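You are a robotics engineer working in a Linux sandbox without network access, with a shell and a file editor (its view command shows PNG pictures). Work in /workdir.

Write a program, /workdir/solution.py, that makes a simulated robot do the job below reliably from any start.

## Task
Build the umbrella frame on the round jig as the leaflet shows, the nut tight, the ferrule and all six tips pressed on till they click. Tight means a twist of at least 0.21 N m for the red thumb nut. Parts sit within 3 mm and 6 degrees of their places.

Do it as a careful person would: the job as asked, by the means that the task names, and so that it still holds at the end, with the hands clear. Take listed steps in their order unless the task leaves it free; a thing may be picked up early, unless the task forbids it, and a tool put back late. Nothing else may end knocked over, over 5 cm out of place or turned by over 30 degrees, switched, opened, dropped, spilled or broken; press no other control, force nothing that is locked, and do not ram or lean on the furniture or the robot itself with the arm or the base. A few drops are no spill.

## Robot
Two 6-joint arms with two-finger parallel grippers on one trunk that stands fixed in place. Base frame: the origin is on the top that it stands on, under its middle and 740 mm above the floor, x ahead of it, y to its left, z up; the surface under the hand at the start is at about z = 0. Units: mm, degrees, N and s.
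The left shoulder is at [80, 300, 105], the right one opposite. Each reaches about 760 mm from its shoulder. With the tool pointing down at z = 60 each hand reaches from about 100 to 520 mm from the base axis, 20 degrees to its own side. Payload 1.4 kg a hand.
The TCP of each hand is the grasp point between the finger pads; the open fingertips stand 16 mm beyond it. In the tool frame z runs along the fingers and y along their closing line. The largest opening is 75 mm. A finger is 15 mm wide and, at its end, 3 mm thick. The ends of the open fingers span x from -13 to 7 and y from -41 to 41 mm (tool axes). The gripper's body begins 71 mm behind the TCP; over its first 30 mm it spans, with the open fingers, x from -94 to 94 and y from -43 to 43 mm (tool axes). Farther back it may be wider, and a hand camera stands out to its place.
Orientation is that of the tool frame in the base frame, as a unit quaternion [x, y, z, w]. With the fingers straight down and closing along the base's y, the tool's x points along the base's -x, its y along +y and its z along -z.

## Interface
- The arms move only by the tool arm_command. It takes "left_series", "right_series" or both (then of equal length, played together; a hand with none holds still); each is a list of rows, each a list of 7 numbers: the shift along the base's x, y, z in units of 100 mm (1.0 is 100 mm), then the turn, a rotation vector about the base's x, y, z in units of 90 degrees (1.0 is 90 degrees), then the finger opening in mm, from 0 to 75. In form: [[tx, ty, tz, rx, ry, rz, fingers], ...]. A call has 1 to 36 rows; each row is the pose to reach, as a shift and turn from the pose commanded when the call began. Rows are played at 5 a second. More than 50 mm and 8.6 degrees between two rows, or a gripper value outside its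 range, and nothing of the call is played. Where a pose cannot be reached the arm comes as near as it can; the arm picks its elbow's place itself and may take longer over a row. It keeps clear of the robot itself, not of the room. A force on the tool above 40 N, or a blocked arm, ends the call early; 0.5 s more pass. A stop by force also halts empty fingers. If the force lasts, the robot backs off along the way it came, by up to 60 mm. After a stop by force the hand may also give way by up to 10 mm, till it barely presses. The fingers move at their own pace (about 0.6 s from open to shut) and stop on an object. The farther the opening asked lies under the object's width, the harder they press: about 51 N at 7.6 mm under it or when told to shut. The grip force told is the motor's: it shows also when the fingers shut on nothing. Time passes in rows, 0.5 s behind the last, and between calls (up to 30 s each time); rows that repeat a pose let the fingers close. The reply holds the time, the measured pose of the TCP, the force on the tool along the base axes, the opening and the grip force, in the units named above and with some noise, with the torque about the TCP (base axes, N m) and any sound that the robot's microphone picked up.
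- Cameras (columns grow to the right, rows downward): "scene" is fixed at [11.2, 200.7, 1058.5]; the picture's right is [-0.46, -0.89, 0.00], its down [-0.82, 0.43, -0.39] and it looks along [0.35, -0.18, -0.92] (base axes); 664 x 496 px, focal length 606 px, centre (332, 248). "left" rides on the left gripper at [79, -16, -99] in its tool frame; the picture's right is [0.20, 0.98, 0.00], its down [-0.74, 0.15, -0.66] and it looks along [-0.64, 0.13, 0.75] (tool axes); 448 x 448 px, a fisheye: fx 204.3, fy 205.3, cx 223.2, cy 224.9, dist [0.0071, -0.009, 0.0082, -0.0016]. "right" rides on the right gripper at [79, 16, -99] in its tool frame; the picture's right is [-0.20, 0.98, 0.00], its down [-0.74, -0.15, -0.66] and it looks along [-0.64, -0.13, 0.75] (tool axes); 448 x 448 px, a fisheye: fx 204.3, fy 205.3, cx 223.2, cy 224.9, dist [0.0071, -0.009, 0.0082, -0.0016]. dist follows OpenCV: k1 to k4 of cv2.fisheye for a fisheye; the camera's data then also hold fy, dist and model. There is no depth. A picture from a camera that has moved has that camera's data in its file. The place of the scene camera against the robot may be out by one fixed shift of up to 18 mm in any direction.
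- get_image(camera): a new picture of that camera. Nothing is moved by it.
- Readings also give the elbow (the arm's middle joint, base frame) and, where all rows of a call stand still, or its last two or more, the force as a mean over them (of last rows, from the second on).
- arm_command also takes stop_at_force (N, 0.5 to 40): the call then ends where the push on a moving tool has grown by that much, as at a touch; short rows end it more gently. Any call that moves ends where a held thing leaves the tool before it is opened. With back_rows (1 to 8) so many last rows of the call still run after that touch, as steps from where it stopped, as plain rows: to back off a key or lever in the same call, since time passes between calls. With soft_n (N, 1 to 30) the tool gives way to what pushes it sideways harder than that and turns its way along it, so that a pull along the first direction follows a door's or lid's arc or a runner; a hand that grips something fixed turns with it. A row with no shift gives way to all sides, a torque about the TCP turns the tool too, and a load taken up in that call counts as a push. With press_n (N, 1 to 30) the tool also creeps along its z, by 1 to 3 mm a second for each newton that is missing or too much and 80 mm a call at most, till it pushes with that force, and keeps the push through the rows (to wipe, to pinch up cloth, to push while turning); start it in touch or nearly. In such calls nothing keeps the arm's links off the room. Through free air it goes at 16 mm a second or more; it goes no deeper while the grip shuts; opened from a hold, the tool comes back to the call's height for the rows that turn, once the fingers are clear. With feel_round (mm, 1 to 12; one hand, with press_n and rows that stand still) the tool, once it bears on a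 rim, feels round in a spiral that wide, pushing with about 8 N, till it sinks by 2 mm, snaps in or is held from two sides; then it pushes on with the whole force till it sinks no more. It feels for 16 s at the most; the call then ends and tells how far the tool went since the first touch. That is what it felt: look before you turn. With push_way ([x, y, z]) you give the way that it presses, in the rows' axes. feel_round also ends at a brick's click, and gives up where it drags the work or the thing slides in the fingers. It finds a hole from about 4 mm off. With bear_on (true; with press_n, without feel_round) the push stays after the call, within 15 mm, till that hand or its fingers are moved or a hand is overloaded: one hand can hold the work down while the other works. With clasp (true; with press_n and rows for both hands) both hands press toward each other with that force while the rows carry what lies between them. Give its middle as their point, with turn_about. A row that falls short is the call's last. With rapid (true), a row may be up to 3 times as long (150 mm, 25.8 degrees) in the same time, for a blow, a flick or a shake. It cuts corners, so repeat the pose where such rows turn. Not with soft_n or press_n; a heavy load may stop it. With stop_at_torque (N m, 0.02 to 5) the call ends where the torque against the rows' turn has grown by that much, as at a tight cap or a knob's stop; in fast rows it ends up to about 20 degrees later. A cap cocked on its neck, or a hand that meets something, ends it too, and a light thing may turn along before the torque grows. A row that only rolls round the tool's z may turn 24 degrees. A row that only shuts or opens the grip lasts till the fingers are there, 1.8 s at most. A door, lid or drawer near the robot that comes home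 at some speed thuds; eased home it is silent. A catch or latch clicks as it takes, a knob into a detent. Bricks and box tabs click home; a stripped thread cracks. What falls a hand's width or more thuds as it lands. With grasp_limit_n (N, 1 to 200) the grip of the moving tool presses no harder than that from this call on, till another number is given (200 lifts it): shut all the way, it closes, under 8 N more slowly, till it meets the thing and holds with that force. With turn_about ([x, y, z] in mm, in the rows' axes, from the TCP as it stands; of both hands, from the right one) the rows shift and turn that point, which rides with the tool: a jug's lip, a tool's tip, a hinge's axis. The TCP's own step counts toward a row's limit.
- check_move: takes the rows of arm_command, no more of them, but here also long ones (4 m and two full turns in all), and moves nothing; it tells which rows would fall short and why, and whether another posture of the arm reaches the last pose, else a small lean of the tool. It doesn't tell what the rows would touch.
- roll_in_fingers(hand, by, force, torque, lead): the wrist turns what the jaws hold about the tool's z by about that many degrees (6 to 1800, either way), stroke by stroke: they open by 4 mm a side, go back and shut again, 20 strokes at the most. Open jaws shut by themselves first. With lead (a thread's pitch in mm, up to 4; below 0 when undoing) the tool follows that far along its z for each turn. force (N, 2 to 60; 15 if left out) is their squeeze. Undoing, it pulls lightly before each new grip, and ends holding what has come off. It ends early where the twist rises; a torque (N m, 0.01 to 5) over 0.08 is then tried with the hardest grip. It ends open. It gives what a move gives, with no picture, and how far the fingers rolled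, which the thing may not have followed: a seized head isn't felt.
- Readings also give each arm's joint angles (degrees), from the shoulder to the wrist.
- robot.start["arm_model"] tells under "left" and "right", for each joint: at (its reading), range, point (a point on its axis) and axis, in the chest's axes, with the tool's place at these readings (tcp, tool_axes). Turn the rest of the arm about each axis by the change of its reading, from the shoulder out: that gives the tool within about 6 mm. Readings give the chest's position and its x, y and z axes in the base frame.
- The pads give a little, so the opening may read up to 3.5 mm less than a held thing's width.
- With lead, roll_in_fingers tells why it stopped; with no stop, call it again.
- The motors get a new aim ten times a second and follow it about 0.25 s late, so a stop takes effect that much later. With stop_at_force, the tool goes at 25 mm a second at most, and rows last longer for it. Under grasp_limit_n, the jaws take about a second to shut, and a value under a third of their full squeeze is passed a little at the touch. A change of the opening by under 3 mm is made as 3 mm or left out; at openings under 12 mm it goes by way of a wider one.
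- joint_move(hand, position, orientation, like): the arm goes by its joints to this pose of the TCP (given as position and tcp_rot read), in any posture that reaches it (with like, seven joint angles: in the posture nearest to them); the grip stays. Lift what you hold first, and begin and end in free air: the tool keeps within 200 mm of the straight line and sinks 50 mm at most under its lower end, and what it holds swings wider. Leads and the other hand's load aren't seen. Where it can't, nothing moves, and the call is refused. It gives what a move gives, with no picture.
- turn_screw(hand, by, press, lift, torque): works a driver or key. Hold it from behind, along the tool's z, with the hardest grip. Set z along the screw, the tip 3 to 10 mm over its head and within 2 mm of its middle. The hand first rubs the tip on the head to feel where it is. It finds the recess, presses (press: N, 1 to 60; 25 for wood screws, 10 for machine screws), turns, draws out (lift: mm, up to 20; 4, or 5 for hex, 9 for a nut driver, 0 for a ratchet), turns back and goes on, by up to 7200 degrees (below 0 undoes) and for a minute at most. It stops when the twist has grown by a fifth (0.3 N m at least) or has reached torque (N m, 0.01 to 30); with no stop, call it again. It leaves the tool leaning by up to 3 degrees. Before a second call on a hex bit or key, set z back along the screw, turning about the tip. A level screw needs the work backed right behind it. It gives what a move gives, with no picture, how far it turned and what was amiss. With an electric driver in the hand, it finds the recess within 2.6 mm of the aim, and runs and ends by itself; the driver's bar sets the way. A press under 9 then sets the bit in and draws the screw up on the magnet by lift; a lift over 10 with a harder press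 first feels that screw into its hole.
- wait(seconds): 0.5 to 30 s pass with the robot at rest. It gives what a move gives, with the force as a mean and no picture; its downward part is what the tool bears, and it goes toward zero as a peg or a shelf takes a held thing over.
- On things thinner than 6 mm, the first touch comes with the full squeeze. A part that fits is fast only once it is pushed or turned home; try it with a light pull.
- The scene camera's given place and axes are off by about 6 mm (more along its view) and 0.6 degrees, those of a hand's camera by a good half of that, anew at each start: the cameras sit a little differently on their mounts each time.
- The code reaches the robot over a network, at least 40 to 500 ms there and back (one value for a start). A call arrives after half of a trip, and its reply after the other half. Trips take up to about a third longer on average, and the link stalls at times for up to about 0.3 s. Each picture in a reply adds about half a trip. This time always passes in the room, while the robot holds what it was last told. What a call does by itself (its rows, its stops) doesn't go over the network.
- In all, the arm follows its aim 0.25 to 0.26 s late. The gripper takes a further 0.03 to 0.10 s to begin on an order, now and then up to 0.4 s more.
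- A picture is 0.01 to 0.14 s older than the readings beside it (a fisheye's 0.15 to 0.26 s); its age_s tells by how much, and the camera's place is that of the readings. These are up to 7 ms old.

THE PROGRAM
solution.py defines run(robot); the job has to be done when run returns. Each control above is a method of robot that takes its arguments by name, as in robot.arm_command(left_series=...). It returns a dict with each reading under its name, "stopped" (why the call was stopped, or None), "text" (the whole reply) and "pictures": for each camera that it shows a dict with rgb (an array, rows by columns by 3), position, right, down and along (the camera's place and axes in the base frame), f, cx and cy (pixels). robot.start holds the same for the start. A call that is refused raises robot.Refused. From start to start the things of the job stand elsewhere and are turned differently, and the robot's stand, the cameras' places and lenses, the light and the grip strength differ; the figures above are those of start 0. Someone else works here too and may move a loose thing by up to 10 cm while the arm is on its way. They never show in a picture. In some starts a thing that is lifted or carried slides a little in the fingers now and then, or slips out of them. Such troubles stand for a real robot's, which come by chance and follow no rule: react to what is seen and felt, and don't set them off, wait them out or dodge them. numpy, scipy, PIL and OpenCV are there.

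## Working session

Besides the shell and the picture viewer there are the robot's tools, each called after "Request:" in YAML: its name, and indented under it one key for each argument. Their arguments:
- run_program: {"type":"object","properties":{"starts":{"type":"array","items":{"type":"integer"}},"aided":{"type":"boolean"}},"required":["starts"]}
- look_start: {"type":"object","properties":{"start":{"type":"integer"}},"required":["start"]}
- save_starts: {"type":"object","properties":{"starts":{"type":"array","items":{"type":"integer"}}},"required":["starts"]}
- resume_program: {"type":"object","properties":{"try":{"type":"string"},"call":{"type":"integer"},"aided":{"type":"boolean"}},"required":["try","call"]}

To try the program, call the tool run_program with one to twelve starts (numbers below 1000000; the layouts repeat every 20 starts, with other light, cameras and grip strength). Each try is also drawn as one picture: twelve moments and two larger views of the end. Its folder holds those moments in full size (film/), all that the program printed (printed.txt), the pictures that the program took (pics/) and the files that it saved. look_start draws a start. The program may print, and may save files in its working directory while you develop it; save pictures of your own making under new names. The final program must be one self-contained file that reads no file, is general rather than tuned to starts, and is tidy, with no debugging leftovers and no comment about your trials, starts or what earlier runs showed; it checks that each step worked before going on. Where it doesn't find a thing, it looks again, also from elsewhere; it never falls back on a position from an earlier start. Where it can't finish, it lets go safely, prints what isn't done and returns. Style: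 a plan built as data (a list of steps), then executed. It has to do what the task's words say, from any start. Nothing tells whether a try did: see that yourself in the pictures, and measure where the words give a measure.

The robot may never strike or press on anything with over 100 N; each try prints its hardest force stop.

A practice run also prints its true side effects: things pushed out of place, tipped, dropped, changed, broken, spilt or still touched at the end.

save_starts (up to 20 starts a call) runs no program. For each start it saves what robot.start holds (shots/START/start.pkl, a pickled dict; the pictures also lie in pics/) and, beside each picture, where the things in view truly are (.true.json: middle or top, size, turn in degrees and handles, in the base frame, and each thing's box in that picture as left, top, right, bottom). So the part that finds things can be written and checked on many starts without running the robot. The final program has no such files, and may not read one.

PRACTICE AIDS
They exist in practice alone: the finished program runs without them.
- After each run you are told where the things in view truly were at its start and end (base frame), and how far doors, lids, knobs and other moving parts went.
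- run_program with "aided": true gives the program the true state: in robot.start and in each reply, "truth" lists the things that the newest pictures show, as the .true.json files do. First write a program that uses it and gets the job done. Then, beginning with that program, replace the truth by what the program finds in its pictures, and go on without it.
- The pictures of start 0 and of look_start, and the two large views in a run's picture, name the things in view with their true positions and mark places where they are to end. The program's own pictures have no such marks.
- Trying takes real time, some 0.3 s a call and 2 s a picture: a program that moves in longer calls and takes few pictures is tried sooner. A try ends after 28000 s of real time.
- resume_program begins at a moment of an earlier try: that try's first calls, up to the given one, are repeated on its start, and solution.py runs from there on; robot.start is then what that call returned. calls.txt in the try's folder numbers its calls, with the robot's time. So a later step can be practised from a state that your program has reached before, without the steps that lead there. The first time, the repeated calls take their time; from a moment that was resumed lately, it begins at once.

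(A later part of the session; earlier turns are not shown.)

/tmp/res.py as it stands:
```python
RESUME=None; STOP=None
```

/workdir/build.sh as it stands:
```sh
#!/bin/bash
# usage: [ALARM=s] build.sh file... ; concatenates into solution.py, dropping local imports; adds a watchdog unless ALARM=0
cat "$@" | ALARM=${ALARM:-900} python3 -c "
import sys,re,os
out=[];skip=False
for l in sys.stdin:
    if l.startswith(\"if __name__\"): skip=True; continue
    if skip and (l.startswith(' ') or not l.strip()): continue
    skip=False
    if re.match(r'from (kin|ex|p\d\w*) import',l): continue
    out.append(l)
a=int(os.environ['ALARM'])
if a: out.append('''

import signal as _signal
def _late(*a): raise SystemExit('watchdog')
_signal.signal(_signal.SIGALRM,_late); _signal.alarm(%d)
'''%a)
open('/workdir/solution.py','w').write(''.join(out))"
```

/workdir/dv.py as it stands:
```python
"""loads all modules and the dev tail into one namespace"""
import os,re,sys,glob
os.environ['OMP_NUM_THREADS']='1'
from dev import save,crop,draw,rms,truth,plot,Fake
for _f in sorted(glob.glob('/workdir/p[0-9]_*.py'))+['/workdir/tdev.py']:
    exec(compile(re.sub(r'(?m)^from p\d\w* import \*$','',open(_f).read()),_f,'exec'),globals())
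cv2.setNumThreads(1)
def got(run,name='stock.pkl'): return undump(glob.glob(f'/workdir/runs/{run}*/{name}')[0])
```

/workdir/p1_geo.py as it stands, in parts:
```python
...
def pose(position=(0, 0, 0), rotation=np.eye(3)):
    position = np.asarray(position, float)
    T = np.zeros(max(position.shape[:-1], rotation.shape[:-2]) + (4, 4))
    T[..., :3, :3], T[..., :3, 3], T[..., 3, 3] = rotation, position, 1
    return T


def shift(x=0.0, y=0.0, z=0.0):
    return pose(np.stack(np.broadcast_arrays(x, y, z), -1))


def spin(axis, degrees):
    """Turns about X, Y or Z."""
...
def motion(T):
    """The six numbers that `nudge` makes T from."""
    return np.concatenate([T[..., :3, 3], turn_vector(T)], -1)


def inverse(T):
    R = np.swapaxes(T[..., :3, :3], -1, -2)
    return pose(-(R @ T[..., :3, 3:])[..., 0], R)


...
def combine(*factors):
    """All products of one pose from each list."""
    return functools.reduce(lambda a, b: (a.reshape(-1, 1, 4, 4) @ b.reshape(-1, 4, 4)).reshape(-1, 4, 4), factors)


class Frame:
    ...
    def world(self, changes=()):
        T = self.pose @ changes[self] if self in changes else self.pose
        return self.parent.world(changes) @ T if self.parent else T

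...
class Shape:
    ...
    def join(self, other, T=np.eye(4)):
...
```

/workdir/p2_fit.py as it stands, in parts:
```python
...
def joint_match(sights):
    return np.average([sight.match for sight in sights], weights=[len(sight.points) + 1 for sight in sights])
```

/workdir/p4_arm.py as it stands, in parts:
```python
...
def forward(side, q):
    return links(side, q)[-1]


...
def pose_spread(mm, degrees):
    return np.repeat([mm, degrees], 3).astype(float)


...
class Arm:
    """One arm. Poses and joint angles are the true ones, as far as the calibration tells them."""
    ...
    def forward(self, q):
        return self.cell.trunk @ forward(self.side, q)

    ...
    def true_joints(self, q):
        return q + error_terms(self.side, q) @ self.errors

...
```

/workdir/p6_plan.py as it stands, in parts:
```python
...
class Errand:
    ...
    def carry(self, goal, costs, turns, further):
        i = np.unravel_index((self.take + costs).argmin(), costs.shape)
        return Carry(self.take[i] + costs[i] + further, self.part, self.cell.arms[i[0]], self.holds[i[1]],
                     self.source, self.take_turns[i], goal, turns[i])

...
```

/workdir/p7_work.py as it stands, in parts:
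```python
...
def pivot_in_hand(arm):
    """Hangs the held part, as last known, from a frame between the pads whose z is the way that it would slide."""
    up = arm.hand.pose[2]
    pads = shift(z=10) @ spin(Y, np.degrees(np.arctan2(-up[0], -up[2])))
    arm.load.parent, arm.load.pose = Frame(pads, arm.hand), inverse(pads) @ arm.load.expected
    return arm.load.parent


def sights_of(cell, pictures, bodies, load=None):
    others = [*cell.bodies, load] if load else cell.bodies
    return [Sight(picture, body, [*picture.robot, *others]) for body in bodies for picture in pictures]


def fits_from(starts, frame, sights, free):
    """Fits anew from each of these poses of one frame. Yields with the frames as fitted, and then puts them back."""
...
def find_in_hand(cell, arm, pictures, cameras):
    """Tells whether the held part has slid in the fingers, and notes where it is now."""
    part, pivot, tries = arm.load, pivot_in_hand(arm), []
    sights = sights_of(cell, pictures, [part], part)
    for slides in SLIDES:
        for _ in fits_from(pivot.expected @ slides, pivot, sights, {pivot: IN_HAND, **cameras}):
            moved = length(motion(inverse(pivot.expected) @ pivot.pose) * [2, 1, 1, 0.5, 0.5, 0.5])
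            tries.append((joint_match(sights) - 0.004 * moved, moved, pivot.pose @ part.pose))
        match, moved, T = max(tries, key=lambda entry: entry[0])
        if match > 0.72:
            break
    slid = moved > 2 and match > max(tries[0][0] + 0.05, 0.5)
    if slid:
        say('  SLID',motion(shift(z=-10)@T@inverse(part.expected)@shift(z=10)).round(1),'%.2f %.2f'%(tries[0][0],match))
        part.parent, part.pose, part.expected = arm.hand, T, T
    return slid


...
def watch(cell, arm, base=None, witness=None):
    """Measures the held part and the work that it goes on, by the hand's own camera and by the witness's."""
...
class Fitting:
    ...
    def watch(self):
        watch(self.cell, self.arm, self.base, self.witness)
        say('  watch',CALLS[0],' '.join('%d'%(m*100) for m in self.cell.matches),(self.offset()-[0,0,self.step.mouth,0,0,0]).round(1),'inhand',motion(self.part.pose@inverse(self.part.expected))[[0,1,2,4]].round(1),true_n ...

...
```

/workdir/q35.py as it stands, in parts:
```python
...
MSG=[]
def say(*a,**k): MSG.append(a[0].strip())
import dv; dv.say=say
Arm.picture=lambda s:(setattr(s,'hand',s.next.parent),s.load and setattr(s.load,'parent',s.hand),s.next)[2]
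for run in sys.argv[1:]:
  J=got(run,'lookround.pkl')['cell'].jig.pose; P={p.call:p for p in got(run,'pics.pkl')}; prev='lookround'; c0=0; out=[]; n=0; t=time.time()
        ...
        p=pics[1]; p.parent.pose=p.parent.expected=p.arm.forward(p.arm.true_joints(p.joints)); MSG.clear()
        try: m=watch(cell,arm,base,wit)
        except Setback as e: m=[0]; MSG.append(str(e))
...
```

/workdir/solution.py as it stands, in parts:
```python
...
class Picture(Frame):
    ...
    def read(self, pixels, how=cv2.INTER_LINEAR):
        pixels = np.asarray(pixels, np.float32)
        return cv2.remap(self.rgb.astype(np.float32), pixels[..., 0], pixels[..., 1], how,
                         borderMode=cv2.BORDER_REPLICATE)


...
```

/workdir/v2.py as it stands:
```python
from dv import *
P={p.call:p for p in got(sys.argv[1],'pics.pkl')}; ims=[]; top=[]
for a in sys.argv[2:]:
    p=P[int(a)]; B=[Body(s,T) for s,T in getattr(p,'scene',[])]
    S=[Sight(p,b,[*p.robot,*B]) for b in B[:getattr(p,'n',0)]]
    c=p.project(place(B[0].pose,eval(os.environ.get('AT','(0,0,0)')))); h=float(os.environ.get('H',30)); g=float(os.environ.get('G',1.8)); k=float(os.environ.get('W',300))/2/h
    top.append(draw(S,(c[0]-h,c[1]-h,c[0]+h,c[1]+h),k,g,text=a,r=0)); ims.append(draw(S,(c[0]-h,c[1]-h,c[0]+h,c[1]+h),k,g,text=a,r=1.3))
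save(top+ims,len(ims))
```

```bash
cd /workdir; cat > q50.py <<'EOF'
from dv import *
np.set_printoptions(precision=1,suppress=True,linewidth=190)
Arm.picture=lambda s:(setattr(s,'hand',s.next.parent),s.load and setattr(s.load,'parent',s.hand),s.next)[2]
run='052_start113'; P={p.call:p for p in got(run,'pics.pkl')}
cell=got(run,'fail87.pkl')['cell']; J=cell.jig.expected; arm=cell.left; wit=cell.right; part=arm.load
nominal=pose([0.7,0,-0.2])@inverse(arm.carry.hold); part.pose=part.expected=nominal
for a in 76,79,83:
    cell.jig.pose=J; arm.next,wit.next=P[a],P[a+1]
    p=P[a+1]; p.parent.pose=p.parent.expected=p.arm.forward(p.arm.true_joints(p.joints))
    t=time.time(); watch(cell,arm,cell.jig,wit)
    print(a,np.round(cell.matches,2)*100,motion(shift(z=-10)@part.pose@inverse(nominal)@shift(z=10)),'tilt',np.degrees((inverse(cell.jig.pose)@part.world())[:2,2]),time.time()-t)
    # wide search
    pivot=pivot_in_hand(arm); S=sights_of(cell,[P[a],P[a+1]],[part],part); tr=[]
    for _ in fits_from(pivot.expected@combine(shift([-6,0,6]),spin(Y,[-6,0,6]),spin(X,[-5,0,5])),pivot,S,{pivot:(2,1,2,3,3,1),P[a+1].parent:pose_spread(1,.2)}):
        tr.append((joint_match(S),motion(shift(z=-10)@pivot.pose@part.pose@inverse(nominal)@shift(z=10))))
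    for m,x in sorted(tr,key=lambda e:-e[0])[:3]: print('    %.2f'%m,x)
    part.parent=arm.hand; part.pose=part.expected
EOF
python3 q50.py
```

```text
  SLID [-6.3 -0.5  3.8  0.4  4.7 -0.3] 0.65 0.87
76 [94. 92. 94. 98.] [-6.3 -0.5  3.7  0.6  4.7 -0.2] tilt [ 0.4 -5.2] 2.905223846435547
    0.93 [-6.5 -0.5  4.1  0.7  4.8 -0.1]
    0.71 [-4.2 -1.   0.5  0.3  0.3  0.3]
    0.70 [-4.  -0.9  2.5  0.2 -1.5  0.5]
79 [91. 94. 92. 96.] [-6.3 -0.5  3.6  0.6  4.7 -0.2] tilt [ 0.4 -4.8] 0.51885986328125
    0.93 [-6.5 -0.5  4.1  0.7  4.7 -0.1]
    0.75 [-4.8 -0.8  1.6  0.5  1.4  0.3]
    0.72 [-6.3  0.6  3.8  3.9  4.  -3.5]
83 [92. 93. 94. 95.] [-6.2 -0.5  3.6  0.5  4.7 -0.2] tilt [ 0.5 -3.8] 0.5043594837188721
    0.92 [-6.5 -0.5  4.2  0.7  4.7 -0.1]
    0.73 [-4.3 -1.   0.9  0.3  0.4  0.3]
    0.71 [-9.1  0.2  8.5  0.9 10.5 -0.9]
```

```bash
cd /workdir; sed -i 's/        if match > 0.72:/        if match > 0.8:/' p7_work.py; sed -i 's/try: m=watch(cell,arm,base,wit)/try: watch(cell,arm,base,wit); m=cell.matches/' q35.py
(timeout 500 python3 q35.py 052_start103 052_start112 052_start114 052_start115 052_start116 052_start117 > /tmp/a.txt 2>&1 &) ; timeout 500 python3 q35.py 052_start118 052_start119 052_start120 052_start121 052_start122 > /tmp/b.txt 2>&1; sleep 45; cat /tmp/a.txt /tmp/b.txt | cut -c1-170
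```

```text
052_start103 tip1 675 1.0 [72. 84. 96. 99.] [76. 92. 96. 99. 86. 92.] ['SLID']
052_start103 40 47s
052_start112 spacer 110 2.4 [87. 12. 93. 87.] [78. 25. 93. 87. 94. 90.] []
052_start112 tip3 749 1.0 [96. 89. 32. 98.] [96. 96. 82. 98. 96. 91.] []
052_start112 40 32s
052_start114 40 37s
052_start115 spacer 113 7.3 [67. 76. 37. 82.] [73. 73. 38. 82. 87. 82.] ['SLID']
052_start115 cover 333 1.1 [87. 57. 62. 79.] [89. 67. 62. 85. 81. 85.] []
052_start115 ferrule 570 2.1 [ 91.  43. 100.  74.] [ 86.  66. 100.  84.  94.  87.] ['SLID']
052_start115 40 55s
052_start116 40 33s
052_start117 rib3 261 1.2 [93. 91. 99. 94.] [82. 90. 99. 94. 98. 95.] []
052_start117 ferrule 617 1.9 [ 87.  66. 100.  83.] [ 99.  80. 100.  91.  95.  85.] ['SLID']
052_start118 rib4 262 1.2 [90. 82. 79. 92.] [80. 84. 79. 92. 87. 94.] []
052_start118 40 35s
052_start119 tip3 699 1.7 [100.  97.  67.  98.] [100.  97.  62.  98.  93.  93.] []
052_start119 40 32s
052_start120 rib2 237 3.2 [73. 71. 98. 98.] [96. 86. 98. 98. 96. 94.] ['SLID']
052_start120 40 34s
052_start121 tip2 665 1.9 [67. 76. 97. 87.] [95. 93. 97. 86. 89. 91.] ['SLID']
052_start121 40 37s
052_start122 washer 381 2.9 [ 96.  54.  70. 100.] [ 97.  99.  68. 100.  87.  93.] []
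052_start122 40 40s
```

```bash
cd /workdir; sed -n '/DONE runner/,/DONE spacer/p' runs/052_start115/say.txt | cut -c1-170; sed -n '/DONE runner/,/DONE spacer/p' runs/052_start112/say.txt | cut -c1-170; rm -f v/a.png; H=45 python3 v2.py 052_start115 113 114 117 118
```

```text
DONE runner 101 217.3
take spacer right 104 match 1 [ 1.  -0.7 -0.3  0.  -0.   0. ]
  low 0.1
  miss [-0.4 -0.5  0.4] width 18.6 F [0.2, -0.4, 1.2]
  witness 80 0.80 -> 0.42 14 [24. 36. 57. 59. 48. 10.] [ -4. 180. 111.]
  first tilt 29 [34.  3. 90. 58. 92.  4.]
  watch 114 68 76 37 82 86 82 [-2.3 -0.8 56.3 -0.1  1.6 -0.2] inhand [-0.8 -0.1 -2.7  1.1] true-mine r 94.8 z -0.5 tilt 0
  watch 119 69 77 87 71 84 82 [ 1.2  0.8  3.8 -0.4 -0.6  0.1] inhand [-0.9 -0.1 -2.7  1.1] true-mine r 93.7 z -0.9 tilt 2
  enter [ 0.8 -0.3 -8.4 -0.1 -0.2 -0.2] [-1.0, 0.6, 0.7] []
  watch 126 72 68 87 67 85 83 [ 0.7  0.1 -8.5 -0.2 -0.6 -0.4] inhand [-0.7  0.  -2.8  0.9] true-mine r 95.0 z -0.7 tilt 1
  home [ 1.   0.5  0.9 -0.1 -0.9 -0.4] [0.7, -0.5, 2.8] []
  after 130 0.94 55 [ 0.   0.  -0.3  0.2 -0.3  0. ]
DONE spacer 131 280.9
DONE runner 98 201.7
take spacer left 101 match 1 [-1.2 -0.5 -0.2  0.  -0.  -0. ]
  low 0.6
  miss [0.1 0.9 0.6] width 18.6 F [1.4, 0.2, 0.1]
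  witness 80 0.80 -> 0.39 1 [ 70.  -4. 117.  59. 103. -70.] [-118.  -99.   98.]
  first tilt 29 [ 47.  25.  62.  65.  83. -10.]
  watch 111 87 12 93 85 94 89 [ 1.8  2.1 51.4 -0.1  0.4 -0. ] inhand [ 0.2  0.6 -0.5 -0.8] true-mine r 249.3 z 0.3 tilt 1
  watch 117 70 84 88 93 93 92 [-0.7  0.5  4.6  0.9 -0.3 -0.1] inhand [ 0.3  0.5 -1.8 -0.1] true-mine r 255.9 z -0.8 tilt 1
  enter [ -0.3   0.5 -10.4   0.2   0.    0. ] [1.3, -0.4, 1.0] []
  watch 123 79 96 95 76 92 90 [  0.1   0.4 -10.6  -0.7   0.2   0.1] inhand [ 0.7  0.7 -1.6 -1. ] true-mine r 254.8 z -0.5 tilt 0
  home [ 0.3  0.3  1.1 -0.8  0.1  0. ] [0.0, 0.1, 0.8] []
  after 127 0.99 55 [ 0.1  0.2 -0.  -0.2 -0.1 -0. ]
DONE spacer 128 264.0Traceback (most recent call last):
  File "/workdir/v2.py", line 4, in <module>
    p=P[int(a)]; B=[Body(s,T) for s,T in getattr(p,'scene',[])]
      ~^^^^^^^^
KeyError: 117
```

View /workdir/v/a.png

```text
The path /workdir/v/a.png does not exist. Please provide a valid path.
```

```bash
cd /workdir; sed 's/MSG.append(a\[0\].strip())/MSG.append(a)/; s/^for run in sys.argv/del SLIDES[int(os.environ["N"]):]\nfor run in sys.argv/' q35.py > q51.py; for n in 1 2 3 4; do N=$n K=spacer python3 q51.py 052_start115; done;  rm -f v/a.png; H=45 python3 v2.py 052_start115 113 114 118 119
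```

```text
052_start115 2 1s
052_start115 2 2s
052_start115 spacer 113 7.3 [67. 76. 37. 82.] [73. 73. 38. 82. 87. 82.] [('  SLID', array([ 0.4, -0.1,  0.4, -0.2, -5.2,  0.1]), '0.68 0.78')]
052_start115 2 3s
052_start115 spacer 113 7.3 [67. 76. 37. 82.] [73. 73. 38. 82. 87. 82.] [('  SLID', array([ 0.4, -0.1,  0.4, -0.2, -5.2,  0.1]), '0.68 0.78')]
052_start115 2 4s
```

View /workdir/v/a.png

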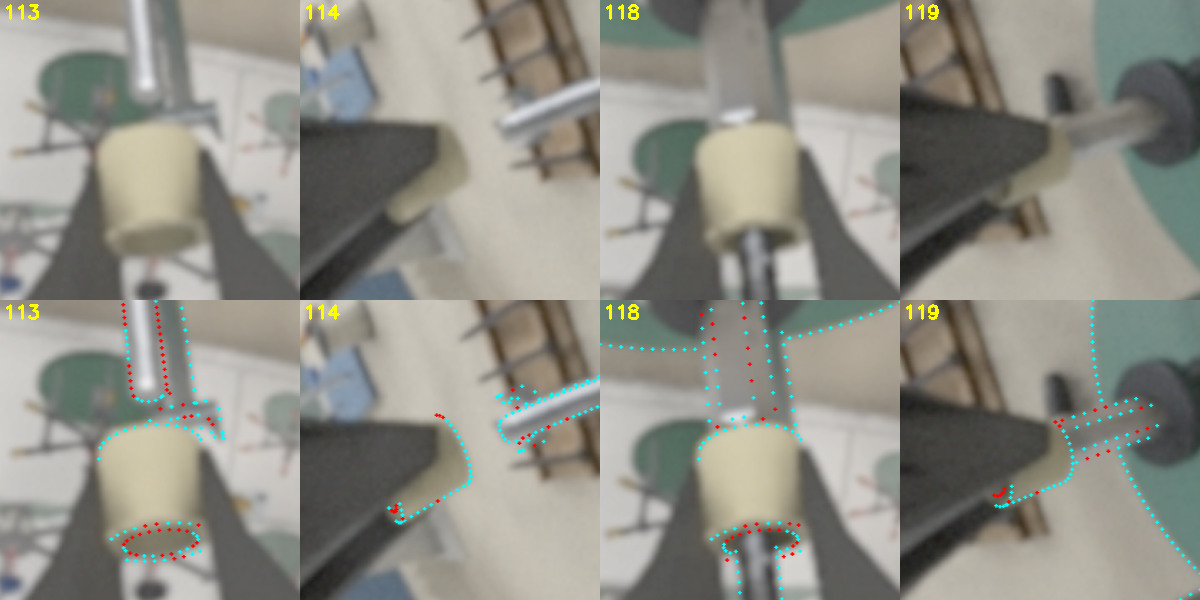

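```bash
cd /workdir; grep -B3 -A3 SETBACK runs/052_start112/say.txt | cut -c1-150; python3 - <<'EOF'
from dv import *
L=got('052_start112','log.pkl'); seen=set()
for n,ctl,a,r in L[:260]:
    t=r.get('truth'); t=t['things'] if isinstance(t,dict) else t
    new=[(x['centre'],x['yaw'],x['tilt']) for x in t or [] if x['name']=='black rib' and x['centre'][2]<30 and tuple(np.round(np.array(x['centre'])/3)) not in seen]
    for x in new: seen.add(tuple(np.round(np.array(x[0])/3)))
    if new: print(n,new)
EOF
cat runs/051_start107/printed.txt; python3 - <<'EOF'
import glob,os
fs=sorted(glob.glob('/workdir/runs/051_start107/pics/*.png'),key=lambda f:int(os.path.basename(f).split('_')[0]))
print(' '.join(os.path.basename(f)[:-4].replace('_right','r').replace('_left','l') for f in fs if 700<int(os.path.basename(f).split('_')[0])))
EOF
```

```text
  miss [-0.3  0.2 -0.8] width 4.9 F [0.3, 0.5, 1.3]
  SLID [ 0.2 -0.2  3.7  0.1  2.7 -0. ] 0.90 0.95
  set down [ 0.2 -1.2  1.2 -0.2 -0.2  0.1] [0.6, -0.5, 1.6]
SETBACK rib 2 206 the rib is not where it was seen
take rib left 220 match 1 [ 0.3  0.6 -0.5 -0.  -0.1 -0.1]
  low 0.7
  miss [1.1 0.6 0. ] width 4.9 F [0.3, 0.9, 1.1]
1 [([212.0, -204.0, 20.0], 75.0, 90), ([248.0, -216.0, 20.0], 75.0, 90), ([284.0, -229.0, 20.0], 75.0, 90), ([322.0, -233.0, 20.0], 75.0, 90), ([358.0, -245.0, 20.0], 75.0, 90), ([394.0, -258.0, 20.0], 75.0, 90)]
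165 [([150.0, -70.0, 16.0], -34.0, 93)]
166 [([150.0, -70.0, 7.0], -39.0, 93)]
167 [([150.0, -70.0, 4.0], -35.0, 90)]
200 [([150.0, -71.0, 14.0], -32.0, 93)]
205 [([143.0, -7.0, 4.0], -100.0, 90)]
206 [([138.0, 29.0, 4.0], -94.0, 90)]
tip 3: the tip is not where it was seen
tip 6: the tip is not where it was seen
The umbrella frame is built.
706l 715r 717r 719r 722l 724l 735l 742l 753l 754r 756l 757r 762l 763r 773l 776l 789l 790r 792l 793r 799l 800r 810l 813l 824l 825r 827l 828r 830l 831r 833l 834r 842l 846l 848l 850l 852l 854l 856l 858l 860l 862l 864l 866l 875l 882r 894r 895l 897r 898l 902r 903l 912r 915r 917r 920r 929l 932l 940r 944l 951l 955r 961r 965l 971l 975r 986l 990r 996r
```

```bash
cd /workdir && ls && cat rb.sh && wc -l p*.py final.py && ALARM=5400 ./rb.sh && python3 -c "import ast;ast.parse(open('solution.py').read())" && wc -l solution.py
```

```text
all20.sh
build.sh
c1.pkl
c1.py
c2.py
d1.py
d2.py
dev.py
dv.py
ed.py
ex.py
f1.py
f2.py
final.py
g1.py
g2.py
g3.py
g4.py
k1.py
k2.py
k3.py
kin.py
l1.py
l2.py
l3.py
m1.py
m2.py
m3.py
montage.py
old
p1_geo.py
p2_fit.py
p3_models.py
p4_arm.py
p5_see.py
p6_plan.py
p7_work.py
pics
q1.py
q10.py
q11.py
q12.py
q13.py
q14.py
q15.py
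q16.py
q17.py
q18.py
q19.py
q2.py
q20.py
q21.py
q22.py
q23.py
q24.py
q25.py
q26.py
q27.py
q28.py
q29.py
q3.py
q30.py
q31.py
q32.py
q33.py
q34.py
q35.py
q36.py
q37.py
q38.py
q39.py
q4.py
q40.py
q41.py
q42.py
q43.py
q44.py
q45.py
q46.py
q47.py
q48.py
q49.py
q5.py
q50.py
q51.py
q6.py
q7.py
q8.py
q9.py
rb.sh
runs
s1.py
shots
show.py
sim.py
sim2.py
solution.py
start0
t10.py
t11.py
t2.py
t3.py
t4.py
t5.py
t6.py
t7.py
t8.py
t9.py
tdev.py
tlog.py
v
v1.py
v2.py
v3.py
v4.py
#!/bin/bash
# [STOP=n] [TRIES=n] rb.sh [state.pkl] : dev build, for resuming if a state is given
if [ -n "$1" ]; then R="'$(ls /workdir/runs/$1)'"; else R=None; fi
echo "RESUME=$R; STOP=${STOP:-None}" > /tmp/res.py
ALARM=${ALARM:-1500} ./build.sh p[0-9]_*.py tdev.py /tmp/res.py ${TAIL:-t7.py} && python3 -c "import solution"
   352 p1_geo.py
   135 p2_fit.py
   161 p3_models.py
   423 p4_arm.py
   448 p5_see.py
   183 p6_plan.py
   720 p7_work.py
    28 final.py
  2450 total
2486 solution.py
```

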